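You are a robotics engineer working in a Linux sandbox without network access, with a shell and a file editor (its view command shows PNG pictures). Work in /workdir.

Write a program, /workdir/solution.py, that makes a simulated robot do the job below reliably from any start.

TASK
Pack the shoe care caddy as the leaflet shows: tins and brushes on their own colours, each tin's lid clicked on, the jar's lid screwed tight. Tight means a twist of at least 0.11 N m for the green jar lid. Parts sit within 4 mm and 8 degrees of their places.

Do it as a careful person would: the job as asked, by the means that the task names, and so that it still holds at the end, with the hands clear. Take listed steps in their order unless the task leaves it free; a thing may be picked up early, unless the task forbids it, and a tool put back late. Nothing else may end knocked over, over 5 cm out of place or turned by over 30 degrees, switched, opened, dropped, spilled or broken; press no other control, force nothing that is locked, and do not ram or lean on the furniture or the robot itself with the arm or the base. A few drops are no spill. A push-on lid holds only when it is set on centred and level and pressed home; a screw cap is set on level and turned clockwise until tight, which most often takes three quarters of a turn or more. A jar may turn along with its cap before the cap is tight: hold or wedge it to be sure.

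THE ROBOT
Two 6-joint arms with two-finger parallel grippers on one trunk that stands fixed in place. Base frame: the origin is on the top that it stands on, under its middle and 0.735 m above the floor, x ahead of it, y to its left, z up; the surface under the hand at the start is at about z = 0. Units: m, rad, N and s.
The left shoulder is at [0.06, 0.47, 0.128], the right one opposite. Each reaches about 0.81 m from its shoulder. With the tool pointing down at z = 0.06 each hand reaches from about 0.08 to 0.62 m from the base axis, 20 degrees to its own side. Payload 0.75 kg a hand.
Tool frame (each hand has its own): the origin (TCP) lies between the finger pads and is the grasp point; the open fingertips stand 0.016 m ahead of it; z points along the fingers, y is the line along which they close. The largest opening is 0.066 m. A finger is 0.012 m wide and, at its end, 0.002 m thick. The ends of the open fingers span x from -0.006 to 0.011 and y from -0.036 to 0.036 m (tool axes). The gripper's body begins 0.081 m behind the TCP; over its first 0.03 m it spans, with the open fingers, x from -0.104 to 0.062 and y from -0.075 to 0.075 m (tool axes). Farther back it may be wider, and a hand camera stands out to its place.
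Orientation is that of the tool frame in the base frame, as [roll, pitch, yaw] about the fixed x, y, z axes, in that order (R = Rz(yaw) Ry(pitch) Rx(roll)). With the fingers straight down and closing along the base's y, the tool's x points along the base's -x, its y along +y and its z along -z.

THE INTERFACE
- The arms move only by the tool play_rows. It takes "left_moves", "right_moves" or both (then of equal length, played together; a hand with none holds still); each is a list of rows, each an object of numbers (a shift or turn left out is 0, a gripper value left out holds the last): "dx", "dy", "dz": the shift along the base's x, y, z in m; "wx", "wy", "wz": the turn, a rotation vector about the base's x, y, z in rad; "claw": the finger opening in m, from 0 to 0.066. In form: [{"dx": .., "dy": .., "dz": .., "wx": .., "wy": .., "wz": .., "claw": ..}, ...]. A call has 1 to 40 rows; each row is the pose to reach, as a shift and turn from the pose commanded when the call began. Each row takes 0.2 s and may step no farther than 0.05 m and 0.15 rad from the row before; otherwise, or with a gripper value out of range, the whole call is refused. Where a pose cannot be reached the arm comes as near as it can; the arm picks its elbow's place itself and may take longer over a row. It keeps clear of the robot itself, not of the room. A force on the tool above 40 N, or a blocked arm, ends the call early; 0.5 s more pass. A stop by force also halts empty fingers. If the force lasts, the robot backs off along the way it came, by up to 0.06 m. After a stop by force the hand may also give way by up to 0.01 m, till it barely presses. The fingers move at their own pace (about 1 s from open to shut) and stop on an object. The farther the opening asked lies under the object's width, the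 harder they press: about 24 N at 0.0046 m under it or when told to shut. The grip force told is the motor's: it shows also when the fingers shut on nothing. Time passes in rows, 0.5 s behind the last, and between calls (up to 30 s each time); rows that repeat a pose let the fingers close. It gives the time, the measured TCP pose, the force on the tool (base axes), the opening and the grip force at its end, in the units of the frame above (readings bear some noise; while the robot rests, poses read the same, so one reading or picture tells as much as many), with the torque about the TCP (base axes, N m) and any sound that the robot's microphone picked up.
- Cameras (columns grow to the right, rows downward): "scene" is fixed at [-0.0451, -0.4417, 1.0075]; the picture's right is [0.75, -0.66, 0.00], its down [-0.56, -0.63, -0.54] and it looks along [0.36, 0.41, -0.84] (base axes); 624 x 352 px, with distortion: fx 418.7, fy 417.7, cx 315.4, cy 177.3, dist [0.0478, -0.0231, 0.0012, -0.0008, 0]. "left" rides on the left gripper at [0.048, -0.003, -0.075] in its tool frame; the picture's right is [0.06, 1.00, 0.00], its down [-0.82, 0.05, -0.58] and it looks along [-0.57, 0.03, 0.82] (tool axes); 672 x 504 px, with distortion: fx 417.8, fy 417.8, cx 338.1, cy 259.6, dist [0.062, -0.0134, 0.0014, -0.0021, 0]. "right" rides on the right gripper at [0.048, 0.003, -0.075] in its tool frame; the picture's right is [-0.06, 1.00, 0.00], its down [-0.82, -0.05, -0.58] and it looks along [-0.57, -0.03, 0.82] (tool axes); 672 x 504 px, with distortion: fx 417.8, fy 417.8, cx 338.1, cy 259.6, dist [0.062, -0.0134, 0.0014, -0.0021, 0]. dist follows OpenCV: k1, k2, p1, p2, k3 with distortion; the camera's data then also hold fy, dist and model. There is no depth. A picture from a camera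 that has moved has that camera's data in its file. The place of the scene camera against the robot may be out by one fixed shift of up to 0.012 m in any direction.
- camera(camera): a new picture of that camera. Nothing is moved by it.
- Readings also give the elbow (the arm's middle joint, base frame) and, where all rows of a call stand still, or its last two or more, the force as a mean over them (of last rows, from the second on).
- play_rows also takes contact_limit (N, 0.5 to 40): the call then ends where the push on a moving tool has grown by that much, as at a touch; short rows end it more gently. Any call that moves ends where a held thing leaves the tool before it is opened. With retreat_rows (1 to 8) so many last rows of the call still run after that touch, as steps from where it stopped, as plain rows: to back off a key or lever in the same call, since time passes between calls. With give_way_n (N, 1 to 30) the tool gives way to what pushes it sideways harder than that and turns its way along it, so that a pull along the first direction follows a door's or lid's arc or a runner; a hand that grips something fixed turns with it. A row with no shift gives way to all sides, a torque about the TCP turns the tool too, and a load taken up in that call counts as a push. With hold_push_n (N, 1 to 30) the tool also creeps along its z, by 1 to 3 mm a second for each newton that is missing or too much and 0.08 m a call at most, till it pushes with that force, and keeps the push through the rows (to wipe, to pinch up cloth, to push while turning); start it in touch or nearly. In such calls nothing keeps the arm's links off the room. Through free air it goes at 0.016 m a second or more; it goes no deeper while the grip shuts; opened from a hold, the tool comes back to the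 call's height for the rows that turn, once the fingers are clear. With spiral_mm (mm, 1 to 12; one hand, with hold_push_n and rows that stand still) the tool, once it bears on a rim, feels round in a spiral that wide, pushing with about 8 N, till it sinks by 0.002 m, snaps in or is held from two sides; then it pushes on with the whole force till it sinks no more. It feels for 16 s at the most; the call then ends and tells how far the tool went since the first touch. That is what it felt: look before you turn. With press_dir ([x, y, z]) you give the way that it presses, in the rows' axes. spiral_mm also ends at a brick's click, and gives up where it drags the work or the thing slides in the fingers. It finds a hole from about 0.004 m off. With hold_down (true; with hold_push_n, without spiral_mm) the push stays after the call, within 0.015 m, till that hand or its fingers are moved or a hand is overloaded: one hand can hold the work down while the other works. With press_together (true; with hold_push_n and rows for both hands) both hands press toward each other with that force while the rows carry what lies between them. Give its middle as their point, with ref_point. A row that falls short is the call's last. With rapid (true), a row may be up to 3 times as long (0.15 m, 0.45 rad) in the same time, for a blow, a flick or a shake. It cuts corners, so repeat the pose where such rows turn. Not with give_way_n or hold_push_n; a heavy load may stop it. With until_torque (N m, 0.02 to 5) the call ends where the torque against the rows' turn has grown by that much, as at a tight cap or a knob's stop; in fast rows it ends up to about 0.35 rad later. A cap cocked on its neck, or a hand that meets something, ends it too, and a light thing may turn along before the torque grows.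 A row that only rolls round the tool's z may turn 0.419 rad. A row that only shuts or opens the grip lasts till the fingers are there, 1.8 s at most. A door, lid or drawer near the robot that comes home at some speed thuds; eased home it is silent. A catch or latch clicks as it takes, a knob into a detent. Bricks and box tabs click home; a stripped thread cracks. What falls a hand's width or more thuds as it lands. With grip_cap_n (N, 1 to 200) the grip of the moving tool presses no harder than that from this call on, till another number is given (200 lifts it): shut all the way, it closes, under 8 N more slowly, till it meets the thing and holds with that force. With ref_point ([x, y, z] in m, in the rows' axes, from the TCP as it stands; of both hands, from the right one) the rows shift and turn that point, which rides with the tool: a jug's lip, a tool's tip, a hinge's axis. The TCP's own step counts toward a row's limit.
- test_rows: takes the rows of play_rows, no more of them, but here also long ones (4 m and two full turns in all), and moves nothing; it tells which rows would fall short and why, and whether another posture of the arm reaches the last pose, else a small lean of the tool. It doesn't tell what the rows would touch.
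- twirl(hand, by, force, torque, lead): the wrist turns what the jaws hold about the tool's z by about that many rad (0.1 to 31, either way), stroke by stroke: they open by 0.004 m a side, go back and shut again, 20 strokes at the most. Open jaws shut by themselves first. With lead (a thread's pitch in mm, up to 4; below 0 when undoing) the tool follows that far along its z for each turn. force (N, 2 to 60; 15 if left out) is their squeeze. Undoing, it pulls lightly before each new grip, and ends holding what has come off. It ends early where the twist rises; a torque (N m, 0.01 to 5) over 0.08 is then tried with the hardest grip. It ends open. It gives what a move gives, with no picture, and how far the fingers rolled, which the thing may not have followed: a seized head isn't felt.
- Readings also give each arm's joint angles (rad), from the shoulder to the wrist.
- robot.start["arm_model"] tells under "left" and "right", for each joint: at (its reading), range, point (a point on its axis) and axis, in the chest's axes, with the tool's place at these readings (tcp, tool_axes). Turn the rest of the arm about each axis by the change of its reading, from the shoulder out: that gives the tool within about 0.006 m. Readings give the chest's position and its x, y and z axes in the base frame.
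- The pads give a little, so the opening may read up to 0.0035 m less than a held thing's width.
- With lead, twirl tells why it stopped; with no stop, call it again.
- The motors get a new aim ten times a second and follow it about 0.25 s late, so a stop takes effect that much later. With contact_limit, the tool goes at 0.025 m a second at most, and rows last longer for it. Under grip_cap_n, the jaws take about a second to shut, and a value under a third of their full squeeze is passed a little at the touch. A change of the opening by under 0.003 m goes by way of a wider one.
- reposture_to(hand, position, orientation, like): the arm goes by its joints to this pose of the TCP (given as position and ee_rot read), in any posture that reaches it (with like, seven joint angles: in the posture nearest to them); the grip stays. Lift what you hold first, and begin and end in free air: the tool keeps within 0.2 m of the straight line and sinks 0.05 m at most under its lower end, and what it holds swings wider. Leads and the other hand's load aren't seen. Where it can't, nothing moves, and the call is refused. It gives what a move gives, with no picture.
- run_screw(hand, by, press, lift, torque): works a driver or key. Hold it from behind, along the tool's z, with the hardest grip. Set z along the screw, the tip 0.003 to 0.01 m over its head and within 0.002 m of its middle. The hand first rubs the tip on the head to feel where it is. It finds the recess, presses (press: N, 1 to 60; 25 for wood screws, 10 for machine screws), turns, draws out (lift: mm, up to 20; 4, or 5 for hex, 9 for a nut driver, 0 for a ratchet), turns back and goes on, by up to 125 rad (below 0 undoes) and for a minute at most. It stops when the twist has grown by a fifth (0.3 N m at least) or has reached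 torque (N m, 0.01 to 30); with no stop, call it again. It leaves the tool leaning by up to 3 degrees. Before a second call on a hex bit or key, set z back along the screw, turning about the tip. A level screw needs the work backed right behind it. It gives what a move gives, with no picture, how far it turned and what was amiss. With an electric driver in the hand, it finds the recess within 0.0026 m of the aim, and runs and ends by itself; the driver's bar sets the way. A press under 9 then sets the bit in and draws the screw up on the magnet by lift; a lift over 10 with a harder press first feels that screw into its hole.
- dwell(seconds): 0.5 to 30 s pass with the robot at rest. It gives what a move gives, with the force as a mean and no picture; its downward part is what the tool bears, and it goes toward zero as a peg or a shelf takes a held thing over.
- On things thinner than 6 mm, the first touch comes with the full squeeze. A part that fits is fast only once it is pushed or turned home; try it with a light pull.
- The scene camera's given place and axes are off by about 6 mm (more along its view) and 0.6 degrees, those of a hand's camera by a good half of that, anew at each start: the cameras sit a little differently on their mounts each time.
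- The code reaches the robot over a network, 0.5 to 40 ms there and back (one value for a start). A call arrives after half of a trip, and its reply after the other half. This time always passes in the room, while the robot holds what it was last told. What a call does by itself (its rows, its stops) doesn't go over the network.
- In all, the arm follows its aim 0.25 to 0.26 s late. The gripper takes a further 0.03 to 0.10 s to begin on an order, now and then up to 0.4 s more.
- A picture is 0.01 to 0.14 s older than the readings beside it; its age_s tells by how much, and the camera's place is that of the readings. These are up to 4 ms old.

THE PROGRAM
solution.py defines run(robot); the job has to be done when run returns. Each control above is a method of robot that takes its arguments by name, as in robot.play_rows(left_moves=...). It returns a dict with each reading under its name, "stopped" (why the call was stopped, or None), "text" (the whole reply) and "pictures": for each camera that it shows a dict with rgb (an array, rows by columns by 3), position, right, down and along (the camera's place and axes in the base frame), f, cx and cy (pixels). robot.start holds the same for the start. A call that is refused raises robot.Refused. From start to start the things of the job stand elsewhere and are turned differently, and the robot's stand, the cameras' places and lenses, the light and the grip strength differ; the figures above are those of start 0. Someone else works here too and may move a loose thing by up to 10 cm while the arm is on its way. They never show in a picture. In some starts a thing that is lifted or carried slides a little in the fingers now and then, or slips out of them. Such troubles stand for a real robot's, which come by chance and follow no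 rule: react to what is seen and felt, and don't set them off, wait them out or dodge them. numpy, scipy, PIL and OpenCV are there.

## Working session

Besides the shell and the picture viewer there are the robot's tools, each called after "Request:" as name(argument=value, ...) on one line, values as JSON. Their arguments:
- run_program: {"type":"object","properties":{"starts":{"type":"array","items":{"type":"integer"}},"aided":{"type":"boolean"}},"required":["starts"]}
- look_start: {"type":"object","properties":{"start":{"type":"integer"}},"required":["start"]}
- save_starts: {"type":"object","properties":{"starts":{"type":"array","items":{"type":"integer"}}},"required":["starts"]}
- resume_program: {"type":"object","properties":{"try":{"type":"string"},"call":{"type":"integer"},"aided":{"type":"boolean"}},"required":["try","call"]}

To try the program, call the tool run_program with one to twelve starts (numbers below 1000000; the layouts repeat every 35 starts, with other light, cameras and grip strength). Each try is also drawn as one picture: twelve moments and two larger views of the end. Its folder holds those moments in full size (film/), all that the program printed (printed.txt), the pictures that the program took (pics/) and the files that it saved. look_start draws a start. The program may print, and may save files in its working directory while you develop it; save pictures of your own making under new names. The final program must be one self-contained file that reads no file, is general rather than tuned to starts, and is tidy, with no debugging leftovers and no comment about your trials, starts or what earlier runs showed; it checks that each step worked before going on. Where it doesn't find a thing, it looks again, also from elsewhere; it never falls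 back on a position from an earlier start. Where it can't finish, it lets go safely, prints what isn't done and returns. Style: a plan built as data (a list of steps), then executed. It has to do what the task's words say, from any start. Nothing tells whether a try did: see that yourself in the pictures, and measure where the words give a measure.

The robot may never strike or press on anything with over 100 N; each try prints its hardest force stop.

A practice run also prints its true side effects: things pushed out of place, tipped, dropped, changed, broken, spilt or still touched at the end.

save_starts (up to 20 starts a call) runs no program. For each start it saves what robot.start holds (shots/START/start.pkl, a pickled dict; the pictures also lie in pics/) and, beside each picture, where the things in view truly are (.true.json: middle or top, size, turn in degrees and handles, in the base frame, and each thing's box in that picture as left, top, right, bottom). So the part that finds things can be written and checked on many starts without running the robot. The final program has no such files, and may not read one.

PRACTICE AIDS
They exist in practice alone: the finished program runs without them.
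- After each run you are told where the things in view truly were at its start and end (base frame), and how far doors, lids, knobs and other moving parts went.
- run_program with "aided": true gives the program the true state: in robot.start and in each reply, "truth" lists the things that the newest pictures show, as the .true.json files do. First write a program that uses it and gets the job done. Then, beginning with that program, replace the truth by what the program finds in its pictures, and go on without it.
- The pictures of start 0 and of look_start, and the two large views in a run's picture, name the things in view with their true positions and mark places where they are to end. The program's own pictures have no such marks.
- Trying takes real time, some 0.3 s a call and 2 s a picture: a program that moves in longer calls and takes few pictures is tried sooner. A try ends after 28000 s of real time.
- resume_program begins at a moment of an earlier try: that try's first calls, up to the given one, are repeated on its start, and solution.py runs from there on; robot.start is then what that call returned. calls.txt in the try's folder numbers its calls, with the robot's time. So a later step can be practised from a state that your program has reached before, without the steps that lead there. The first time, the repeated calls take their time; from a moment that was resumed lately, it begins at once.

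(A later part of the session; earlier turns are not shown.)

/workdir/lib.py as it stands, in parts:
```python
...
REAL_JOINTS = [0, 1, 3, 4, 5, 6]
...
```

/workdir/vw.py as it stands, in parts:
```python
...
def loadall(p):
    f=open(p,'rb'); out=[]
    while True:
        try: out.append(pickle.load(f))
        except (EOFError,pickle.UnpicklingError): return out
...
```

Request:
run_program(starts=[125,126,127,128,129,130,131,132,133,134,135,136], aided=false)

```text
start 125: the program ran to its end; ended at 1183 s after 494 calls; force stops 0; side effects: none; picture: runs/033_start125/film.png
truly, at the start (base frame, m): red wax tin middle [0.316, 0.528, 0.011], turned 49.0 degrees; blue wax tin middle [0.334, 0.253, 0.019], turned -5.0 degrees; yellow wax tin middle [0.44, 0.472, 0.019], turned 72.0 degrees; shoe cream jar middle [0.41, 0.298, 0.033], turned 93.0 degrees; black travel brush middle [0.257, -0.454, 0.017], turned -33.0 degrees; beige travel brush middle [0.338, -0.241, 0.025], turned 0.0 degrees; dauber brush middle [0.2, 0.015, 0.052], turned -29.0 degrees; pocket horn middle [0.449, -0.299, 0.072], turned -90.0 degrees; suede eraser middle [0.413, -0.363, 0.037], turned 0.0 degrees; proofing stick middle [0.259, -0.327, 0.047], turned -119.0 degrees; red wax lid middle [0.552, 0.353, 0.009], turned 124.0 degrees; blue wax lid middle [0.216, 0.453, 0.013], turned -168.0 degrees; yellow wax lid middle [0.206, 0.247, 0.013], turned 152.0 degrees; green jar lid middle [0.301, 0.415, 0.015], turned -149.0 degrees; drying block middle [0.452, -0.243, 0.023], turned -90.0 degrees; shoe care caddy middle [0.358, 0.042, 0.031], turned -90.0 degrees
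truly, at the end (base frame, m): red wax tin middle [0.299, 0.156, 0.033], turned -29.0 degrees; blue wax tin middle [0.299, 0.082, 0.033], turned -71.0 degrees; yellow wax tin middle [0.299, 0.006, 0.033], turned -24.0 degrees; shoe cream jar middle [0.299, -0.074, 0.047], turned 178.0 degrees; black travel brush middle [0.369, 0.119, 0.039], turned 90.0 degrees; beige travel brush middle [0.369, -0.036, 0.039], turned -90.0 degrees; dauber brush middle [0.432, 0.169, 0.074], turned 8.0 degrees; dauber brush middle [0.433, 0.111, 0.074], turned 86.0 degrees; pocket horn middle [0.431, 0.049, 0.082], turned -90.0 degrees; suede eraser middle [0.432, -0.019, 0.051], turned -90.0 degrees; proofing stick middle [0.432, -0.085, 0.061], turned -61.0 degrees; red wax lid middle [0.299, 0.156, 0.042], turned 98.0 degrees; blue wax lid middle [0.299, 0.082, 0.042], turned 75.0 degrees; yellow wax lid middle [0.3, 0.007, 0.042], turned -86.0 degrees; green jar lid middle [0.299, -0.074, 0.067], turned -161.0 degrees; drying block middle [0.451, -0.243, 0.023], turned -90.0 degrees
Setback: black brush is not where it was

start 126: the program ran to its end; ended at 1402 s after 578 calls; force stops 0; side effects: none; picture: runs/033_start126/film.png
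truly, at the start (base frame, m): red wax tin middle [0.614, 0.334, 0.011], turned 65.0 degrees; blue wax tin middle [0.475, 0.368, 0.019], turned -171.0 degrees; yellow wax tin middle [0.362, 0.495, 0.016], turned 20.0 degrees; shoe cream jar middle [0.507, 0.118, 0.033], turned -171.0 degrees; black travel brush middle [0.262, -0.286, 0.025], turned 80.0 degrees; beige travel brush middle [0.364, -0.306, 0.025], turned 126.0 degrees; dauber brush middle [0.256, -0.45, 0.01], turned 7.0 degrees; dauber brush middle [0.502, -0.127, 0.06], turned 143.0 degrees; pocket horn middle [0.449, -0.299, 0.072], turned -90.0 degrees; suede eraser middle [0.337, -0.427, 0.029], turned -116.0 degrees; proofing stick middle [0.477, -0.428, 0.039], turned -159.0 degrees; red wax lid middle [0.237, 0.305, 0.013], turned -6.0 degrees; blue wax lid middle [0.279, 0.489, 0.011], turned -115.0 degrees; yellow wax lid middle [0.198, 0.115, 0.011], turned -143.0 degrees; green jar lid middle [0.568, 0.415, 0.007], turned 70.0 degrees; drying block middle [0.452, -0.243, 0.023], turned -90.0 degrees
truly, at the end (base frame, m): red wax tin middle [0.298, 0.158, 0.033], turned -24.0 degrees; blue wax tin middle [0.298, 0.083, 0.033], turned 163.0 degrees; yellow wax tin middle [0.298, 0.008, 0.033], turned -115.0 degrees; shoe cream jar middle [0.297, -0.073, 0.047], turned 88.0 degrees; black travel brush middle [0.368, 0.121, 0.039], turned 90.0 degrees; beige travel brush middle [0.367, -0.036, 0.039], turned 90.0 degrees; dauber brush middle [0.433, 0.111, 0.074], turned 144.0 degrees; dauber brush middle [0.433, 0.169, 0.074], turned -152.0 degrees; pocket horn middle [0.431, 0.049, 0.082], turned -89.0 degrees; suede eraser middle [0.431, -0.019, 0.051], turned 90.0 degrees; proofing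 stick middle [0.431, -0.086, 0.061], turned -127.0 degrees; red wax lid middle [0.298, 0.158, 0.042], turned 50.0 degrees; blue wax lid middle [0.298, 0.083, 0.042], turned 95.0 degrees; yellow wax lid middle [0.298, 0.008, 0.041], turned -106.0 degrees; green jar lid middle [0.297, -0.073, 0.067], turned 170.0 degrees; drying block middle [0.452, -0.243, 0.023], turned -90.0 degrees
Setback: stopped in row 13 (right hand): the held thing left the tool; the commanded pose is now the measured one
Setback: eraser does not go in
Setback: stopped in row 13 (right hand): the held thing left the tool; the commanded pose is now the measured one

start 127: the program ran to its end; ended at 1183 s after 469 calls; force stops 0; side effects: none; picture: runs/033_start127/film.png
truly, at the start (base frame, m): red wax tin middle [0.248, 0.29, 0.019], turned 27.0 degrees; blue wax tin middle [0.374, 0.195, 0.019], turned 15.0 degrees; yellow wax tin middle [0.498, 0.33, 0.015], turned 101.0 degrees; shoe cream jar middle [0.446, 0.019, 0.033], turned 20.0 degrees; black travel brush middle [0.147, -0.175, 0.023], turned 99.0 degrees; beige travel brush middle [0.27, -0.236, 0.025], turned 138.0 degrees; dauber brush middle [0.172, -0.042, 0.06], turned 115.0 degrees; dauber brush middle [0.438, -0.06, 0.06], turned -137.0 degrees; pocket horn middle [0.399, -0.349, 0.072], turned -90.0 degrees; proofing stick middle [0.411, -0.432, 0.047], turned 101.0 degrees; red wax lid middle [0.152, 0.343, 0.012], turned -25.0 degrees; blue wax lid middle [0.276, 0.457, 0.009], turned -169.0 degrees; yellow wax lid middle [0.424, 0.429, 0.013], turned -122.0 degrees; green jar lid middle [0.499, 0.257, 0.007], turned -38.0 degrees; shoe care caddy middle [0.308, -0.008, 0.031],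 turned -90.0 degrees; blue work board middle [0.317, -0.008, 0.004], turned -90.0 degrees
truly, at the end (base frame, m): red wax tin middle [0.248, 0.107, 0.033], turned 32.0 degrees; blue wax tin middle [0.248, 0.032, 0.033], turned 21.0 degrees; yellow wax tin middle [0.248, -0.042, 0.033], turned 71.0 degrees; shoe cream jar middle [0.249, -0.123, 0.047], turned -92.0 degrees; black travel brush middle [0.319, 0.071, 0.039], turned 90.0 degrees; beige travel brush middle [0.318, -0.086, 0.039], turned 90.0 degrees; dauber brush middle [0.383, 0.062, 0.074], turned 129.0 degrees; dauber brush middle [0.383, 0.12, 0.074], turned -72.0 degrees; pocket horn middle [0.382, -0.001, 0.082], turned -91.0 degrees; suede eraser middle [0.382, -0.069, 0.051], turned 90.0 degrees; proofing stick middle [0.382, -0.134, 0.061], turned 141.0 degrees; red wax lid middle [0.248, 0.107, 0.042], turned -86.0 degrees; blue wax lid middle [0.248, 0.032, 0.042], turned 135.0 degrees; yellow wax lid middle [0.248, -0.042, 0.042], turned 129.0 degrees; green jar lid middle [0.249, -0.123, 0.067], turned 49.0 degrees; drying block middle [0.402, -0.293, 0.023], turned -90.0 degrees
Setback: red lid is out of reach
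Setback: out of reach

start 128: the program ran to its end; ended at 1426 s after 580 calls; force stops 0; side effects: none; picture: runs/033_start128/film.png
truly, at the start (base frame, m): red wax tin middle [0.463, 0.418, 0.019], turned 12.0 degrees; blue wax tin middle [0.195, 0.119, 0.016], turned -55.0 degrees; yellow wax tin middle [0.545, 0.348, 0.015], turned -152.0 degrees; shoe cream jar middle [0.44, 0.292, 0.033], turned 111.0 degrees; black travel brush middle [0.33, -0.26, 0.025], turned -3.0 degrees; beige travel brush middle [0.551, -0.243, 0.023], turned -41.0 degrees; dauber brush middle [0.24, -0.281, 0.06], turned 110.0 degrees; dauber brush middle [0.326, -0.413, 0.052], turned -81.0 degrees; pocket horn middle [0.449, -0.299, 0.072], turned -90.0 degrees; suede eraser middle [0.377, -0.481, 0.029], turned 96.0 degrees; proofing stick middle [0.495, -0.372, 0.047], turned -131.0 degrees; red wax lid middle [0.355, 0.52, 0.005], turned -151.0 degrees; blue wax lid middle [0.268, 0.485, 0.012], turned 150.0 degrees; yellow wax lid middle [0.351, 0.299, 0.013], turned -25.0 degrees; green jar lid middle [0.446, 0.501, 0.011], turned -47.0 degrees; shoe care caddy middle [0.358, 0.042, 0.031], turned -90.0 degrees
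truly, at the end (base frame, m): red wax tin middle [0.299, 0.158, 0.033], turned -55.0 degrees; blue wax tin middle [0.298, 0.082, 0.033], turned -28.0 degrees; yellow wax tin middle [0.298, 0.007, 0.033], turned 150.0 degrees; shoe cream jar middle [0.299, -0.073, 0.047], turned -92.0 degrees; black travel brush middle [0.369, 0.12, 0.039], turned 90.0 degrees; beige travel brush middle [0.368, -0.036, 0.039], turned 90.0 degrees; dauber brush middle [0.432, 0.112, 0.074], turned -179.0 degrees; dauber brush middle [0.433, 0.169, 0.074], turned -8.0 degrees; pocket horn middle [0.431, 0.049, 0.082], turned -90.0 degrees; suede eraser middle [0.432, -0.019, 0.051], turned 90.0 degrees; proofing stick middle [0.433, -0.085, 0.061], turned -47.0 degrees; red wax lid middle [0.299, 0.158, 0.041], turned 161.0 degrees; blue wax lid middle [0.298, 0.082, 0.042], turned 17.0 degrees; yellow wax lid middle [0.298, 0.007, 0.041], turned -111.0 degrees; green jar lid middle [0.299, -0.073, 0.067], turned -2.0 degrees; drying block middle [0.453, -0.243, 0.023], turned -89.0 degrees
Setback: eraser is not where it was

start 129: the program ran to its end; ended at 1327 s after 535 calls; force stops 0; side effects: none; picture: runs/033_start129/film.png
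truly, at the start (base frame, m): red wax tin middle [0.377, 0.466, 0.019], turned 37.0 degrees; blue wax tin middle [0.366, 0.299, 0.019], turned 3.0 degrees; yellow wax tin middle [0.194, 0.351, 0.016], turned -1.0 degrees; shoe cream jar middle [0.475, 0.42, 0.033], turned 51.0 degrees; black travel brush middle [0.262, -0.242, 0.025], turned -122.0 degrees; beige travel brush middle [0.364, -0.218, 0.025], turned -88.0 degrees; dauber brush middle [0.281, -0.336, 0.06], turned -79.0 degrees; dauber brush middle [0.355, -0.316, 0.06], turned -136.0 degrees; pocket horn middle [0.449, -0.299, 0.072], turned -90.0 degrees; suede eraser middle [0.506, -0.459, 0.029], turned -119.0 degrees; proofing stick middle [0.154, -0.11, 0.013], turned -91.0 degrees; red wax lid middle [0.211, 0.092, 0.013], turned 175.0 degrees; blue wax lid middle [0.267, 0.425, 0.013], turned 154.0 degrees; yellow wax lid middle [0.198, 0.206, 0.011], turned -147.0 degrees; green jar lid middle [0.597, 0.328, 0.007], turned 6.0 degrees; shoe care caddy middle [0.358, 0.042, 0.031], turned -90.0 degrees
truly, at the end (base frame, m): red wax tin middle [0.298, 0.158, 0.033], turned -22.0 degrees; blue wax tin middle [0.299, 0.083, 0.033], turned 7.0 degrees; yellow wax tin middle [0.298, 0.007, 0.033], turned 148.0 degrees; shoe cream jar middle [0.299, -0.073, 0.047], turned 178.0 degrees; black travel brush middle [0.368, 0.121, 0.039], turned 90.0 degrees; beige travel brush middle [0.368, -0.036, 0.039], turned -90.0 degrees; dauber brush middle [0.432, 0.17, 0.074], turned 18.0 degrees; dauber brush middle [0.432, 0.113, 0.074], turned -75.0 degrees; pocket horn middle [0.431, 0.05, 0.082], turned -90.0 degrees; suede eraser middle [0.433, -0.018, 0.051], turned 90.0 degrees; proofing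 stick middle [0.433, -0.084, 0.061], turned 106.0 degrees; red wax lid middle [0.298, 0.158, 0.041], turned 167.0 degrees; blue wax lid middle [0.299, 0.084, 0.042], turned 120.0 degrees; yellow wax lid middle [0.298, 0.007, 0.041], turned -12.0 degrees; green jar lid middle [0.299, -0.073, 0.067], turned 133.0 degrees; drying block middle [0.451, -0.244, 0.023], turned -91.0 degrees
Setback: stick is not where it was

start 130: the program ran to its end; ended at 1234 s after 525 calls; force stops 0; side effects: none; picture: runs/033_start130/film.png
truly, at the start (base frame, m): red wax tin middle [0.399, 0.346, 0.019], turned 104.0 degrees; blue wax tin middle [0.218, 0.396, 0.019], turned 65.0 degrees; yellow wax tin middle [0.286, 0.566, 0.011], turned 62.0 degrees; shoe cream jar middle [0.5, 0.256, 0.033], turned -120.0 degrees; black travel brush middle [0.242, -0.229, 0.025], turned 48.0 degrees; beige travel brush middle [0.556, -0.229, 0.022], turned 28.0 degrees; dauber brush middle [0.226, -0.095, 0.06], turned -156.0 degrees; dauber brush middle [0.544, -0.302, 0.052], turned -101.0 degrees; pocket horn middle [0.449, -0.299, 0.072], turned -90.0 degrees; suede eraser middle [0.409, -0.366, 0.037], turned -101.0 degrees; proofing stick middle [0.209, -0.343, 0.047], turned 34.0 degrees; red wax lid middle [0.192, 0.264, 0.01], turned -134.0 degrees; blue wax lid middle [0.405, 0.458, 0.013], turned -177.0 degrees; yellow wax lid middle [0.192, 0.168, 0.01], turned 66.0 degrees; green jar lid middle [0.476, 0.423, 0.015], turned 81.0 degrees; shoe care caddy middle [0.358, 0.042, 0.031], turned -90.0 degrees
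truly, at the end (base frame, m): red wax tin middle [0.299, 0.156, 0.033], turned 109.0 degrees; blue wax tin middle [0.299, 0.082, 0.033], turned -42.0 degrees; yellow wax tin middle [0.298, 0.005, 0.033], turned -31.0 degrees; shoe cream jar middle [0.298, -0.074, 0.047], turned 179.0 degrees; black travel brush middle [0.368, 0.12, 0.039], turned 90.0 degrees; beige travel brush middle [0.368, -0.036, 0.039], turned -90.0 degrees; dauber brush middle [0.432, 0.169, 0.074], turned -122.0 degrees; dauber brush middle [0.433, 0.11, 0.074], turned -35.0 degrees; pocket horn middle [0.429, 0.048, 0.082], turned -87.0 degrees; suede eraser middle [0.432, -0.02, 0.051], turned 90.0 degrees; proofing stick middle [0.432, -0.086, 0.061], turned -14.0 degrees; red wax lid middle [0.299, 0.156, 0.041], turned -108.0 degrees; blue wax lid middle [0.299, 0.082, 0.042], turned 129.0 degrees; yellow wax lid middle [0.298, 0.005, 0.041], turned 98.0 degrees; green jar lid middle [0.298, -0.074, 0.067], turned -4.0 degrees; drying block middle [0.452, -0.243, 0.023], turned -90.0 degrees

start 131: the program ran to its end; ended at 1441 s after 590 calls; force stops 0; side effects: none; picture: runs/033_start131/film.png
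truly, at the start (base frame, m): red wax tin middle [0.342, 0.468, 0.019], turned -139.0 degrees; blue wax tin middle [0.193, 0.131, 0.016], turned 33.0 degrees; yellow wax tin middle [0.416, 0.341, 0.019], turned -109.0 degrees; shoe cream jar middle [0.539, 0.418, 0.03], turned -86.0 degrees; black travel brush middle [0.204, -0.192, 0.025], turned 130.0 degrees; beige travel brush middle [0.358, -0.331, 0.025], turned 83.0 degrees; dauber brush middle [0.539, -0.268, 0.052], turned -25.0 degrees; dauber brush middle [0.459, -0.396, 0.06], turned -16.0 degrees; pocket horn middle [0.449, -0.299, 0.072], turned -90.0 degrees; suede eraser middle [0.221, -0.314, 0.037], turned 145.0 degrees; proofing stick middle [0.579, -0.33, 0.013], turned -90.0 degrees; red wax lid middle [0.256, 0.332, 0.013], turned 44.0 degrees; blue wax lid middle [0.237, 0.453, 0.013], turned -140.0 degrees; yellow wax lid middle [0.341, 0.244, 0.013], turned -89.0 degrees; green jar lid middle [0.459, 0.422, 0.015], turned 88.0 degrees; shoe care caddy middle [0.358, 0.042, 0.031], turned -90.0 degrees
truly, at the end (base frame, m): red wax tin middle [0.298, 0.156, 0.033], turned 173.0 degrees; blue wax tin middle [0.3, 0.082, 0.033], turned 69.0 degrees; yellow wax tin middle [0.298, 0.008, 0.033], turned 147.0 degrees; shoe cream jar middle [0.299, -0.073, 0.047], turned 178.0 degrees; black travel brush middle [0.369, 0.121, 0.039], turned -90.0 degrees; beige travel brush middle [0.368, -0.037, 0.039], turned 90.0 degrees; dauber brush middle [0.433, 0.111, 0.074], turned 51.0 degrees; dauber brush middle [0.434, 0.169, 0.074], turned 70.0 degrees; pocket horn middle [0.431, 0.049, 0.082], turned -90.0 degrees; suede eraser middle [0.433, -0.018, 0.051], turned 90.0 degrees; proofing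 stick middle [0.433, -0.085, 0.061], turned 42.0 degrees; red wax lid middle [0.298, 0.157, 0.042], turned -18.0 degrees; blue wax lid middle [0.3, 0.083, 0.042], turned 114.0 degrees; yellow wax lid middle [0.298, 0.008, 0.042], turned -122.0 degrees; green jar lid middle [0.299, -0.073, 0.067], turned 6.0 degrees; drying block middle [0.455, -0.243, 0.023], turned -88.0 degrees
Setback: eraser does not go in

start 132: the program ran to its end; ended at 1286 s after 525 calls; force stops 0; side effects: none; picture: runs/033_start132/film.png
truly, at the start (base frame, m): red wax tin middle [0.319, 0.355, 0.019], turned 83.0 degrees; blue wax tin middle [0.497, 0.15, 0.019], turned -94.0 degrees; yellow wax tin middle [0.55, 0.404, 0.015], turned -128.0 degrees; shoe cream jar middle [0.214, 0.087, 0.033], turned -41.0 degrees; black travel brush middle [0.291, -0.305, 0.025], turned -89.0 degrees; beige travel brush middle [0.364, -0.218, 0.025], turned -88.0 degrees; dauber brush middle [0.579, -0.345, 0.01], turned 91.0 degrees; dauber brush middle [0.51, -0.008, 0.06], turned 49.0 degrees; pocket horn middle [0.449, -0.299, 0.072], turned -90.0 degrees; suede eraser middle [0.441, -0.38, 0.037], turned 18.0 degrees; proofing stick middle [0.168, -0.34, 0.013], turned 61.0 degrees; red wax lid middle [0.292, 0.484, 0.012], turned 146.0 degrees; blue wax lid middle [0.196, 0.292, 0.01], turned -114.0 degrees; yellow wax lid middle [0.399, 0.41, 0.013], turned -10.0 degrees; green jar lid middle [0.23, 0.37, 0.015], turned -66.0 degrees; shoe care caddy middle [0.358, 0.042, 0.031], turned -90.0 degrees
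truly, at the end (base frame, m): red wax tin middle [0.298, 0.157, 0.033], turned 12.0 degrees; blue wax tin middle [0.297, 0.082, 0.033], turned -155.0 degrees; yellow wax tin middle [0.296, 0.006, 0.033], turned -146.0 degrees; shoe cream jar middle [0.297, -0.074, 0.047], turned -92.0 degrees; black travel brush middle [0.369, 0.118, 0.039], turned 90.0 degrees; beige travel brush middle [0.367, -0.038, 0.039], turned -90.0 degrees; dauber brush middle [0.432, 0.169, 0.074], turned 158.0 degrees; dauber brush middle [0.432, 0.111, 0.074], turned 65.0 degrees; pocket horn middle [0.43, 0.05, 0.082], turned -91.0 degrees; suede eraser middle [0.431, -0.02, 0.051], turned 90.0 degrees; proofing stick middle [0.431, -0.084, 0.061], turned 174.0 degrees; red wax lid middle [0.298, 0.157, 0.041], turned 14.0 degrees; blue wax lid middle [0.298, 0.082, 0.042], turned 5.0 degrees; yellow wax lid middle [0.296, 0.006, 0.041], turned -22.0 degrees; green jar lid middle [0.297, -0.074, 0.067], turned -70.0 degrees; drying block middle [0.451, -0.243, 0.023], turned -91.0 degrees
Setback: the hand does not get to the stick

start 133: the program ran to its end; ended at 1189 s after 494 calls; force stops 0; side effects: none; picture: runs/033_start133/film.png
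truly, at the start (base frame, m): red wax tin middle [0.414, 0.329, 0.019], turned 174.0 degrees; blue wax tin middle [0.437, 0.405, 0.019], turned 5.0 degrees; yellow wax tin middle [0.211, 0.205, 0.019], turned -172.0 degrees; shoe cream jar middle [0.507, 0.335, 0.033], turned 83.0 degrees; black travel brush middle [0.35, -0.236, 0.025], turned 141.0 degrees; beige travel brush middle [0.334, -0.413, 0.023], turned -16.0 degrees; dauber brush middle [0.487, -0.307, 0.06], turned 130.0 degrees; dauber brush middle [0.453, -0.143, 0.06], turned 91.0 degrees; pocket horn middle [0.449, -0.299, 0.072], turned -90.0 degrees; suede eraser middle [0.221, -0.146, 0.037], turned -154.0 degrees; proofing stick middle [0.241, -0.201, 0.047], turned 71.0 degrees; red wax lid middle [0.327, 0.431, 0.013], turned -35.0 degrees; blue wax lid middle [0.322, 0.252, 0.013], turned -61.0 degrees; yellow wax lid middle [0.201, 0.411, 0.011], turned -124.0 degrees; green jar lid middle [0.202, 0.326, 0.013], turned -178.0 degrees; shoe care caddy middle [0.358, 0.042, 0.031], turned -90.0 degrees
truly, at the end (base frame, m): red wax tin middle [0.298, 0.157, 0.033], turned 130.0 degrees; blue wax tin middle [0.299, 0.082, 0.033], turned -10.0 degrees; yellow wax tin middle [0.299, 0.006, 0.033], turned 118.0 degrees; shoe cream jar middle [0.299, -0.073, 0.047], turned -1.0 degrees; black travel brush middle [0.37, 0.12, 0.039], turned -91.0 degrees; beige travel brush middle [0.37, -0.035, 0.039], turned 90.0 degrees; dauber brush middle [0.434, 0.111, 0.074], turned 90.0 degrees; dauber brush middle [0.434, 0.169, 0.074], turned 162.0 degrees; pocket horn middle [0.432, 0.049, 0.082], turned -88.0 degrees; suede eraser middle [0.433, -0.018, 0.051], turned 90.0 degrees; proofing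 stick middle [0.433, -0.085, 0.061], turned 22.0 degrees; red wax lid middle [0.298, 0.157, 0.042], turned -65.0 degrees; blue wax lid middle [0.299, 0.082, 0.042], turned -88.0 degrees; yellow wax lid middle [0.298, 0.007, 0.042], turned 21.0 degrees; green jar lid middle [0.299, -0.073, 0.067], turned 90.0 degrees; drying block middle [0.45, -0.243, 0.023], turned -91.0 degrees

start 134: the program ran to its end; ended at 2363 s after 915 calls; force stops 1, the hardest at 43 N; side effects: none; picture: runs/033_start134/film.png
truly, at the start (base frame, m): red wax tin middle [0.384, 0.472, 0.019], turned 103.0 degrees; blue wax tin middle [0.237, 0.36, 0.019], turned -178.0 degrees; yellow wax tin middle [0.255, 0.258, 0.019], turned -132.0 degrees; shoe cream jar middle [0.338, 0.276, 0.033], turned 65.0 degrees; black travel brush middle [0.189, -0.269, 0.025], turned -86.0 degrees; beige travel brush middle [0.298, -0.26, 0.025], turned -158.0 degrees; dauber brush middle [0.105, 0.011, 0.01], turned 64.0 degrees; dauber brush middle [0.261, -0.437, 0.052], turned -53.0 degrees; pocket horn middle [0.399, -0.299, 0.072], turned -90.0 degrees; suede eraser middle [0.207, -0.365, 0.037], turned 46.0 degrees; proofing stick middle [0.117, -0.328, 0.013], turned 74.0 degrees; red wax lid middle [0.148, 0.101, 0.011], turned 90.0 degrees; blue wax lid middle [0.243, 0.494, 0.01], turned -168.0 degrees; yellow wax lid middle [0.16, 0.196, 0.013], turned -63.0 degrees; green jar lid middle [0.599, 0.34, 0.007], turned 160.0 degrees; drying block middle [0.402, -0.243, 0.023], turned -90.0 degrees
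truly, at the end (base frame, m): red wax tin middle [0.249, 0.158, 0.033], turned -4.0 degrees; blue wax tin middle [0.249, 0.083, 0.033], turned 169.0 degrees; yellow wax tin middle [0.249, 0.007, 0.033], turned 178.0 degrees; shoe cream jar middle [0.084, -0.016, 0.022], turned -97.0 degrees; black travel brush middle [0.318, 0.121, 0.039], turned -90.0 degrees; beige travel brush middle [0.319, -0.035, 0.039], turned 90.0 degrees; dauber brush middle [0.383, 0.17, 0.074], turned -112.0 degrees; dauber brush middle [0.383, 0.111, 0.074], turned 80.0 degrees; pocket horn middle [0.381, 0.05, 0.082], turned -89.0 degrees; suede eraser middle [0.383, -0.018, 0.051], turned 90.0 degrees; proofing stick middle [0.384, -0.084, 0.061], turned -96.0 degrees; red wax lid middle [0.249, 0.158, 0.041], turned 122.0 degrees; blue wax lid middle [0.249, 0.083, 0.041], turned 139.0 degrees; yellow wax lid middle [0.249, 0.007, 0.041], turned -96.0 degrees; green jar lid middle [0.249, -0.073, 0.029], turned -16.0 degrees; drying block middle [0.402, -0.243, 0.023], turned -90.0 degrees
Setback: beige brush is not where it was
Setback: jar lid does not go in
Setback in freeing the hands: stopped in row 7 (left hand): the force on the tool passed its limit at 43 N (the readings are from after the stop); the commanded pose is now the measured one
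Setback: jar lid does not go in
Setback in freeing the hands: the grip does not suit the place
Setback: jar lid is not to be found
Setback: jar lid is not to be found
Setback: jar lid is not to be found
Not done: place jar lid
Not done: screw jar lid

start 135: the program ran to its end; ended at 1294 s after 532 calls; force stops 0; side effects: none; picture: runs/033_start135/film.png
truly, at the start (base frame, m): red wax tin middle [0.52, 0.356, 0.019], turned 9.0 degrees; blue wax tin middle [0.192, 0.065, 0.016], turned 179.0 degrees; yellow wax tin middle [0.211, 0.422, 0.019], turned 177.0 degrees; shoe cream jar middle [0.4, 0.506, 0.029], turned 70.0 degrees; black travel brush middle [0.342, -0.222, 0.025], turned -132.0 degrees; beige travel brush middle [0.375, -0.484, 0.017], turned 166.0 degrees; dauber brush middle [0.345, -0.31, 0.06], turned -150.0 degrees; dauber brush middle [0.197, -0.179, 0.052], turned 110.0 degrees; pocket horn middle [0.449, -0.299, 0.072], turned -90.0 degrees; suede eraser middle [0.443, -0.352, 0.037], turned -3.0 degrees; proofing stick middle [0.402, -0.391, 0.047], turned 162.0 degrees; red wax lid middle [0.214, 0.318, 0.013], turned 11.0 degrees; blue wax lid middle [0.346, 0.372, 0.013], turned 80.0 degrees; yellow wax lid middle [0.191, 0.188, 0.01], turned -21.0 degrees; green jar lid middle [0.466, 0.45, 0.015], turned 91.0 degrees; shoe care caddy middle [0.358, 0.042, 0.031], turned -90.0 degrees
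truly, at the end (base frame, m): red wax tin middle [0.299, 0.157, 0.033], turned -142.0 degrees; blue wax tin middle [0.298, 0.082, 0.033], turned -151.0 degrees; yellow wax tin middle [0.299, 0.007, 0.033], turned -44.0 degrees; shoe cream jar middle [0.299, -0.073, 0.047], turned -92.0 degrees; black travel brush middle [0.368, 0.121, 0.039], turned 90.0 degrees; beige travel brush middle [0.368, -0.035, 0.039], turned 90.0 degrees; dauber brush middle [0.434, 0.111, 0.074], turned -81.0 degrees; dauber brush middle [0.432, 0.17, 0.074], turned 177.0 degrees; pocket horn middle [0.431, 0.05, 0.082], turned -90.0 degrees; suede eraser middle [0.432, -0.019, 0.051], turned -90.0 degrees; proofing stick middle [0.432, -0.085, 0.061], turned -144.0 degrees; red wax lid middle [0.299, 0.157, 0.042], turned 43.0 degrees; blue wax lid middle [0.298, 0.082, 0.041], turned 104.0 degrees; yellow wax lid middle [0.299, 0.007, 0.042], turned -59.0 degrees; green jar lid middle [0.299, -0.073, 0.067], turned 8.0 degrees; drying block middle [0.452, -0.243, 0.023], turned -90.0 degrees
Setback: stopped in row 13 (right hand): the held thing left the tool; the commanded pose is now the measured one
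Setback: stopped in row 13 (right hand): the held thing left the tool; the commanded pose is now the measured one
Setback: stopped in row 17 (left hand): the held thing left the tool; the commanded pose is now the measured one

start 136: the program ran to its end; ended at 1166 s after 463 calls; force stops 0; side effects: none; picture: runs/033_start136/film.png
truly, at the start (base frame, m): red wax tin middle [0.418, 0.336, 0.019], turned 141.0 degrees; blue wax tin middle [0.259, 0.206, 0.019], turned 17.0 degrees; yellow wax tin middle [0.153, 0.268, 0.018], turned 51.0 degrees; shoe cream jar middle [0.453, 0.027, 0.033], turned -21.0 degrees; black travel brush middle [0.299, -0.324, 0.025], turned 105.0 degrees; beige travel brush middle [0.275, -0.473, 0.023], turned -51.0 degrees; dauber brush middle [0.184, -0.324, 0.06], turned -124.0 degrees; dauber brush middle [0.183, -0.233, 0.06], turned 158.0 degrees; pocket horn middle [0.399, -0.349, 0.072], turned -90.0 degrees; suede eraser middle [0.509, -0.312, 0.014], turned -143.0 degrees; proofing stick middle [0.454, -0.076, 0.047], turned -100.0 degrees; red wax lid middle [0.419, 0.437, 0.012], turned -140.0 degrees; blue wax lid middle [0.217, 0.37, 0.013], turned -117.0 degrees; yellow wax lid middle [0.313, 0.298, 0.013], turned -173.0 degrees; green jar lid middle [0.402, 0.266, 0.015], turned -2.0 degrees; shoe care caddy middle [0.308, -0.008, 0.031], turned -90.0 degrees
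truly, at the end (base frame, m): red wax tin middle [0.248, 0.108, 0.033], turned 60.0 degrees; shoe cream jar middle [0.248, -0.124, 0.047], turned -180.0 degrees; black travel brush middle [0.319, 0.069, 0.039], turned -90.0 degrees; beige travel brush middle [0.32, -0.085, 0.039], turned 90.0 degrees; dauber brush middle [0.383, 0.121, 0.074], turned 178.0 degrees; dauber brush middle [0.383, 0.063, 0.074], turned 98.0 degrees; pocket horn middle [0.381, 0.0, 0.082], turned -90.0 degrees; suede eraser middle [0.383, -0.068, 0.051], turned -89.0 degrees; proofing stick middle [0.382, -0.134, 0.061], turned -96.0 degrees; red wax lid middle [0.248, 0.108, 0.041], turned 87.0 degrees; blue wax lid middle [0.248, 0.033, 0.042], turned -74.0 degrees; yellow wax lid middle [0.249, -0.043, 0.041], turned 141.0 degrees; green jar lid middle [0.137, 0.08, 0.011], turned -167.0 degrees; drying block middle [0.402, -0.293, 0.023], turned -90.0 degrees
Setback: stopped in row 18 (left hand): the arm was blocked; the commanded pose is now the measured one
Setback in freeing the hands: stopped in row 7 (left hand): the arm was blocked (upper arm on something outside); the commanded pose is now the measured one
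Setback in freeing the hands: stopped in row 5 (left hand): the arm was blocked (upper arm on something outside); the commanded pose is now the measured one
Setback in freeing the hands: stopped in row 6 (left hand): the arm was blocked (upper arm on something outside); the commanded pose is now the measured one
Setback in freeing the hands: stopped in row 6 (left hand): the arm was blocked (upper arm on something outside); the commanded pose is now the measured one
Setback in freeing the hands: stopped in row 6 (left hand): the arm was blocked (upper arm on something outside); the commanded pose is now the measured one
Setback in freeing the hands: stopped in row 6 (left hand): the arm was blocked (upper arm on something outside); the commanded pose is now the measured one
Setback in freeing the hands: stopped in row 6 (left hand): the arm was blocked (upper arm on something outside); the commanded pose is now the measured one
Setback in freeing the hands: stopped in row 6 (left hand): the arm was blocked (upper arm on something outside); the commanded pose is now the measured one
Stopped: a hand cannot be freed
Not done: place jar lid
Not done: screw jar lid
```

```bash
cd /workdir; awk '/STEP place jar$/{f=1} f' runs/033_start134/notes.txt | sed 's/  */ /g; s/^ //; s/^\([0-9]*\) [0-9]* /\1 /; s/\[ /[/g; s/ \]/]/g' | cut -c1-130 | head -64
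```

```text
420 STEP place jar
420 LEG jar left 0.29 from [30.3 234.4 8.1] z [23.5 -10.9 -96.6] to home
422 refit p130 jar cad 0.79 sh 0.98 od 1.97 move [-0. -0.2 0. -0.3 0. 3.1] 
424 at grip [1.2 0.6 -0. 0.3 1.4 -0.9]
425 closed 43.20 44.00 20.80
428 held p131 jar cad 0.88 sh 0.99 od 1.09 move [-0.1 0.1 -0.1 3.1 1.5 -1.3] 
430 held p132 jar cad 0.95 sh 0.97 od 1.12 move [0. 0. 0. 0.2 -0.3 0.6] 
430 lower 15.00 miss [-0.7 0.2 -13.6 -0.8 1.8 -1.2] arm [0.7 -0.2 -1.4]
432 held p133 jar cad 0.96 sh 0.97 od 1.12 move [0. 0.2 0.1 3.2 -0.6 -0.2] 
432 lower 4.00 miss [-0.4 -0.9 -4.1 -4.5 1.1 1.] arm [0.4 0.9 0.]
434 held p134 jar cad 0.92 sh 0.97 od 1.17 move [-0. 0. 0. 1.5 1. -0.3] 
434 down [-0.6 -0.5 -0.4 -2.3 -0.5 2.1]
437 refit p135 jar cad 0.93 sh 0.95 od 1.22 move [0.1 -0.3 -0.2 -4.6 0.9 -0.8] 
437 STEP place jar lid
437 LEG jar lid left 0.70 from [291. 298.3 -0.2] z [22.3 -12.9 -96.6] to home
440 refit p136 jar lid cad 0.00 sh 0.84 od 2.18 move [0.4 -0.3 -0.1 -0. 0.1 -16.8] 
442 at grip [0.4 0.3 0.2 -1.4 -5.4 0.9]
443 closed 39.60 41.00 20.50
447 held p137 jar lid cad 0.99 sh 0.70 od 2.82 move [0.1 0.8 -2.1 33.1 -5.2 -0.8] 
449 held p138 jar lid cad 0.97 sh 0.76 od 2.94 move [-0.1 1. -2.2 22.5 27.2 -1.7] 
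449 lower 12.50 miss [-0. -1.7 -9.1 -23.7 -28.5 0.] arm [0.2 0.7 -1.3]
451 held p139 jar lid cad 0.96 sh 0.78 od 2.87 move [-0. -1. 1.4 -63.4 -4.7 -2.8] 
451 lower 1.50 miss [0.1 1.6 -6. 67.8 8.5 0.] arm [-0.1 -1.6 0.]
453 held p140 jar lid cad 0.96 sh 0.71 od 2.91 move [0.1 0.4 -0.7 17.6 -11.5 0.4] 
453 lower 12.50 miss [-0.8 -0.3 -12.6 -15.4 12.3 0.] arm [0.7 -0.1 0.8]
455 held p141 jar lid cad 0.96 sh 0.81 od 2.95 move [0. 0.6 -0.8 36.6 -8.3 0.8] 
455 lower 1.50 miss [0.2 -1. -1.9 -31.1 10.4 0.] arm [-0.2 1. 0.]
457 held p142 jar lid cad 0.99 sh 0.74 od 2.90 move [-0.1 4.1 2.3 462.6 2.7 5.7] 
457 down [0.1 -4.7 -0.5 -487.9 8.8 0.]
457 TROUBLE jar lid does not go in
459 held p143 jar lid cad 0.95 sh 0.79 od 2.95 move [0. -0.1 -1.3 -48.8 0.7 1.2] 
462 held p144 jar lid cad 0.84 sh 1.00 od 2.83 move [0. -0.6 2.1 89.2 3.5 -0.1] 
463 STOPPED stopped in row 7 (left hand): the force on the tool passed its limit at 43 N (the readings are from after the 
463 RECOVER FAILED stopped in row 7 (left hand): the force on the tool passed its limit at 43 N (the readings are from after the s
465 held p145 jar lid cad 0.97 sh 0.96 od 2.86 move [0.1 1.3 9.3 -11.5 -4. 12.8] 
467 held p146 jar lid cad 0.00 sh 0.96 od -1.40 move [-0.1 0.1 -0.1 -5.3 -18.6 -6.4] 
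469 held p147 jar lid cad 0.00 sh 0.98 od -1.65 move [-0. 0. -0.1 -2.9 -13.2 -2.4] 
469 lower 6.00 miss [-1.3 0.7 -5.8 6.1 10.6 7.8] arm [1.3 -0.8 -0.]
471 held p148 jar lid cad 0.00 sh 0.96 od -1.60 move [0. 0. -0. 0.2 -5.3 -5.1] 
471 lower -1.50 miss [0.4 1.8 -4.9 2.2 3.7 6.8] arm [-0.4 -1.8 0.]
473 held p149 jar lid cad 0.00 sh 0.96 od -1.62 move [0. 0. -0. -0.3 -6.2 -1.5] 
473 down [0.4 2.3 -4.4 2.1 3.7 15.2]
475 held p150 jar lid cad 0.00 sh 0.95 od -1.63 move [-0. 0. -0. -1.8 -4.2 -0.9] 
475 down [0.3 2.7 -3.8 2.8 4.9 23.1]
478 refit p151 jar lid cad 0.00 sh 0.73 od 0.22 move [1.1 0.7 -1.4 -7.9 -33.4 5.7] 
478 STEP place jar lid
478 LEG jar lid right 1.61 from [-245.2 61.4 22.9] z [-58.2 35. -73.4] to home
482 refit p152 jar lid cad 0.00 sh 0.70 od 0.67 move [-0.9 -1.2 -0.1 0. -0. 20.2] 
484 at grip [-0.7 0. 0. -1. 1.5 5.8]
485 closed 40.00 41.00 21.00
488 held p153 jar lid cad 0.96 sh 0.76 od 2.68 move [-0.4 0.3 -0.8 13.2 18.2 0.5] 
490 held p154 jar lid cad 0.95 sh 0.70 od 2.69 move [-0.1 0.1 0.1 -2.9 3.3 0.6] 
490 lower 12.50 miss [-1.8 0.3 -13.2 1.2 -2.4 0.] arm [1.8 -0.4 0.6]
492 held p155 jar lid cad 0.94 sh 0.81 od 2.73 move [0.3 -0.4 -0.4 5.8 -12.9 2.9] 
492 lower 1.50 miss [-2.8 0.9 -7.9 -1.8 22.2 0.] arm [2.8 -0.9 0.]
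494 held p156 jar lid cad 0.91 sh 0.83 od 2.79 move [0.1 0.1 -0.1 7. -5.6 2.8] 
494 lower 1.50 miss [-0.9 -0.2 -7.5 -1. 22.2 0.] arm [0.9 0.2 0.]
496 held p157 jar lid cad 0.87 sh 0.83 od 2.78 move [-0. -0. 0.2 -0.2 -3.6 3.] 
496 lower 1.50 miss [0.8 -0. -7.7 -2.2 18.4 0.] arm [-0.8 0. 0.]
498 held p158 jar lid cad 0.90 sh 0.84 od 2.78 move [0.1 -0.1 -0.1 -6.3 -5.6 0.] 
498 lower 1.50 miss [-0.5 0.4 -7.6 4.5 19.3 0.] arm [0.5 -0.4 0.]
500 held p159 jar lid cad 0.95 sh 0.84 od 2.80 move [0.1 -0.1 -0.1 -4.7 -7. -0.5] 
500 lower 1.50 miss [1.5 0.1 -7.5 5. 23.2 0.] arm [-1.5 -0.1 0.]
502 held p160 jar lid cad 0.93 sh 0.83 od 2.80 move [0.1 0. 0.1 -0.5 -9.1 -5.] 
```

```bash
cd /workdir && awk '/STEP place jar lid/{f=1} f' runs/033_start136/notes.txt | sed 's/  */ /g; s/^ //; s/^\([0-9]*\) [0-9]* /\1 /; s/\[ /[/g; s/ \]/]/g' | cut -c1-130 | head -24
```

```text
419 STEP place jar lid
419 LEG jar lid left 1.09 from [93.6 273.5 8.2] z [-17. 19.6 -96.6] to home
422 refit p126 jar lid cad 0.00 sh 0.76 od 2.97 move [1.7 -0.3 0. -0. -0.1 -2.] 
424 at grip [0. 0.5 1. -3.6 -2.2 -3.1]
425 closed 39.60 41.00 33.30
429 held p127 jar lid cad 0.99 sh 0.79 od 2.87 move [-2. 3.3 1.4 380.2 226.1 4.1] 
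431 held p128 jar lid cad 0.99 sh 0.80 od 2.79 move [-0.1 0.1 0.2 7.2 9.2 -0.1] 
433 held p129 jar lid cad 0.96 sh 0.81 od 2.78 move [0.1 -0. 0. 1.9 -0.4 -0.5] 
433 lower 12.50 miss [-4.3 25. -62.1 -199.7 -73. 0.] arm [4.2 -25. 49.6]
434 STOPPED stopped in row 18 (left hand): the arm was blocked; the commanded pose is now the measured one
434 TROUBLE stopped in row 18 (left hand): the arm was blocked; the commanded pose is now the measured one
436 held p130 jar lid cad 0.96 sh 0.80 od 2.79 move [-0.1 -0. -0.3 -6. 5.3 1.3] 
440 held p131 jar lid cad 0.99 sh 0.84 od 2.85 move [-0.2 -0.1 -0.1 -2.3 -1.2 1.2] 
442 held p132 jar lid cad 0.87 sh 0.91 od 2.83 move [-0.3 0.1 -0.9 -3. 0.1 4.1] 
442 lower 6.00 miss [-117.2 155.5 -60.8 -135.3 -291. 0.] arm [117.5 -155.5 55.7]
444 held p133 jar lid cad 0.62 sh 0.83 od 2.92 move [0.3 -0.2 -0.3 -3. -3. 1.6] 
444 lower 6.00 miss [-150.9 4.5 -59.2 107.9 -234.2 0.] arm [150.6 -4.3 53.5]
446 held p134 jar lid cad 0.98 sh 0.92 od 2.90 move [0.1 -0.1 -0. 0.7 -1.8 0.2] 
446 lower 6.00 miss [-96.8 25.1 -80.7 281. -257.5 0.] arm [96.7 -25. 74.7]
448 held p135 jar lid cad 1.00 sh 0.87 od 2.90 move [-0.1 0.2 0.4 8.6 7.9 -2.4] 
448 lower -1.50 miss [-87.2 18.1 -76.4 192.7 -232.5 0.] arm [87.2 -18.1 0.]
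450 held p136 jar lid cad 1.00 sh 0.89 od 2.92 move [0. -0.2 -0.3 -10.5 -3.9 4.7] 
450 down [-87.2 18. -75.8 201.3 -223.8 0.]
452 held p137 jar lid cad 0.83 sh 0.89 od 2.91 move [0. 0.1 0.1 2.3 0.2 1.] 
```

```bash
cd /workdir && cat > t7.py <<'EOF'
from vw import *
log=loadall('/workdir/runs/033_start136/log.pkl')
np.set_printoptions(precision=2,suppress=True,linewidth=200)
for i,(n,kw,r) in enumerate(log):
    if 424<=i<=465 and n!='camera': print(i+1,n,len(kw.get('left_moves',[])),np.array(r['left_joint angles'])[REAL_JOINTS],np.array(r['left_position'])*1e3,'elb',np.array(r['left_elbow'])*1e3,np.array(r['left_ft_force']).round(),(r['stopped'] or '')[-90:-45])
EOF
python3 t7.py; ls runs/033_start136/film; python3 - <<'EOF'
import cv2,glob,numpy as np
fs=sorted(glob.glob('/workdir/runs/033_start136/film/*')); ims=[cv2.imread(f) for f in fs]; print([i.shape for i in ims][-4:])
EOF
```

```text
425 play_rows 2 [ 0.59  0.46  1.64 -0.08  1.26 -0.23] [402.5 260.6  25.7] elb [213.8 366.9 370.9] [-4.  3.  0.] 
426 play_rows 13 [ 0.59  0.39  1.58 -0.08  1.38 -0.24] [404.6 259.6  71.8] elb [200.8 375.8 383.1] [ 5. -3. -1.] 
427 play_rows 39 [ 1.2   0.94  0.5  -0.05  1.54 -2.55] [291.2 -91.5 101.6] elb [160.9 211.9 258. ] [-8. 21. -4.] 
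428 play_rows 6 [ 1.29  1.08  0.21 -0.06  1.63 -2.89] [ 244.2 -127.4  103.9] elb [141.1 189.1 216.1] [-1.  0. -1.] 
430 play_rows 23 [ 1.4   1.14  0.03 -0.4   1.57 -2.56] [ 244.3 -154.1  145.1] elb [110.  176.8 199. ] [  3. -13.   7.] 
432 play_rows 16 [ 1.4   1.14  0.03 -0.4   1.57 -2.56] [ 244.1 -154.3  145.1] elb [109.9 177.  198.1] [  2. -10.   6.] 
434 play_rows 18 [ 1.4   1.15  0.03 -0.4   1.57 -2.56] [ 243.9 -154.4  144.9] elb [110.1 176.2 197.9] [ 1. -4.  1.] ped in row 18 (left hand): the arm was blocke
435 play_rows 5 [ 1.4   1.11  0.14 -0.4   1.53 -2.55] [ 243.8 -154.5  133.5] elb [109.  178.9 209. ] [-1.  6. -8.] 
437 play_rows 28 [ 1.25  0.97  0.19 -0.36  1.62 -2.2 ] [321.9 -97.2 190.9] elb [149.  203.  247.9] [ 1. -1. -6.] 
438 play_rows 40 [ 1.4   1.02  0.31 -0.4   1.75 -2.01] [236.7 -95.1 119.9] elb [109.1 186.9 234. ] [  2. -11.  -1.] 
439 play_rows 5 [ 1.42  1.06  0.3  -0.29  1.72 -2.05] [ 206.2 -108.5   92.2] elb [104.9 182.9 222.2] [  2. -12.  -1.] 
441 play_rows 21 [ 1.55  0.53  1.36 -0.43  1.21 -1.71] [147.6 -31.3  79.4] elb [ 64.2 267.1 355.9] [  0. -16.  -1.] 
443 play_rows 18 [ 1.4  -0.11  2.36 -0.7   0.46 -1.63] [176.9 128.8  79.4] elb [ 63.9 444.  433.1] [ 1. -3.  1.] 
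445 play_rows 17 [ 1.46 -0.23  2.52 -1.25  0.12 -1.24] [122.7 117.2  96.5] elb [ 59.1 478.9 434. ] [1. 1. 2.] 
447 play_rows 17 [ 1.43 -0.24  2.56 -1.22  0.02 -1.48] [113.7 122.9  93.2] elb [ 57.9 484.  434.1] [  1. -10.  -0.] 
449 play_rows 15 [ 1.43 -0.24  2.56 -1.22  0.02 -1.49] [113.8 123.1  93.2] elb [ 58.  485.1 434. ] [ 1. -7. -1.] 
451 play_rows 11 [ 1.42 -0.26  2.56 -0.72  0.02 -1.99] [113.8 124.3  96. ] elb [ 57. 488. 433.] [ 0.  3. -1.] 
453 play_rows 2 [ 1.42 -0.26  2.56 -0.71  0.02 -2.  ] [114.  124.5  95.7] elb [ 57. 488. 433.] [ 1.  2. -2.] 
454 play_rows 13 [ 1.42 -0.38  2.55  0.02  0.13 -2.76] [111.2 134.8 125.8] elb [ 51.  526.  428.9] [-1.  1.  0.] m was blocked (upper arm on something outside
455 play_rows 11 [ 1.42 -0.38  2.56 -0.02  0.18 -2.72] [109.2 144.2 115.1] elb [ 52.1 526.  429.1] [ 2. -1.  1.] m was blocked (upper arm on something outside
456 play_rows 11 [ 1.43 -0.38  2.57  0.02  0.25 -2.74] [105.  154.7 104.3] elb [ 52.1 526.  429.1] [ 0. -2. -0.] m was blocked (upper arm on something outside
457 play_rows 11 [ 1.43 -0.38  2.57  0.02  0.3  -2.75] [102.4 163.4  96.9] elb [ 52.1 526.  429.1] [ 1. -4.  1.] m was blocked (upper arm on something outside
458 play_rows 11 [ 1.43 -0.38  2.57  0.04  0.39 -2.79] [ 99.5 176.9  87.4] elb [ 51.8 527.  429.1] [-1. -5. -4.] m was blocked (upper arm on something outside
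459 play_rows 11 [ 1.43 -0.38  2.56  0.04  0.44 -2.78] [ 98.4 184.   83.7] elb [ 51.8 527.  429.1] [-1. -4. -1.] m was blocked (upper arm on something outside
460 play_rows 11 [ 1.43 -0.38  2.56  0.01  0.5  -2.75] [ 98.8 191.7  80.9] elb [ 52.  525.8 429. ] [ 2. -0. -1.] m was blocked (upper arm on something outside
461 play_rows 11 [ 1.43 -0.38  2.55  0.03  0.58 -2.78] [ 95.8 203.7  76.4] elb [ 52. 527. 429.] [-2. -3. -3.] m was blocked (upper arm on something outside
462 play_rows 22 [ 0.61 -0.17  1.69 -0.03  1.49 -0.66] [337.1 283.3 250.8] elb [ 66.9 465.1 434.1] [-8.  4. -7.] 
463 play_rows 11 [ 0.31 -0.09  1.4  -0.01  1.8   0.02] [372.  370.4 312.4] elb [ 90.1 460.  432. ] [ 7. -0.  4.] 
00_0s.png
01_29s.png
02_77s.png
03_108s.png
04_202s.png
05_260s.png
06_375s.png
07_468s.png
08_649s.png
09_808s.png
10_1051s.png
11_1166s.png
[(400, 640, 3), (400, 640, 3), (400, 640, 3), (400, 640, 3)]
```

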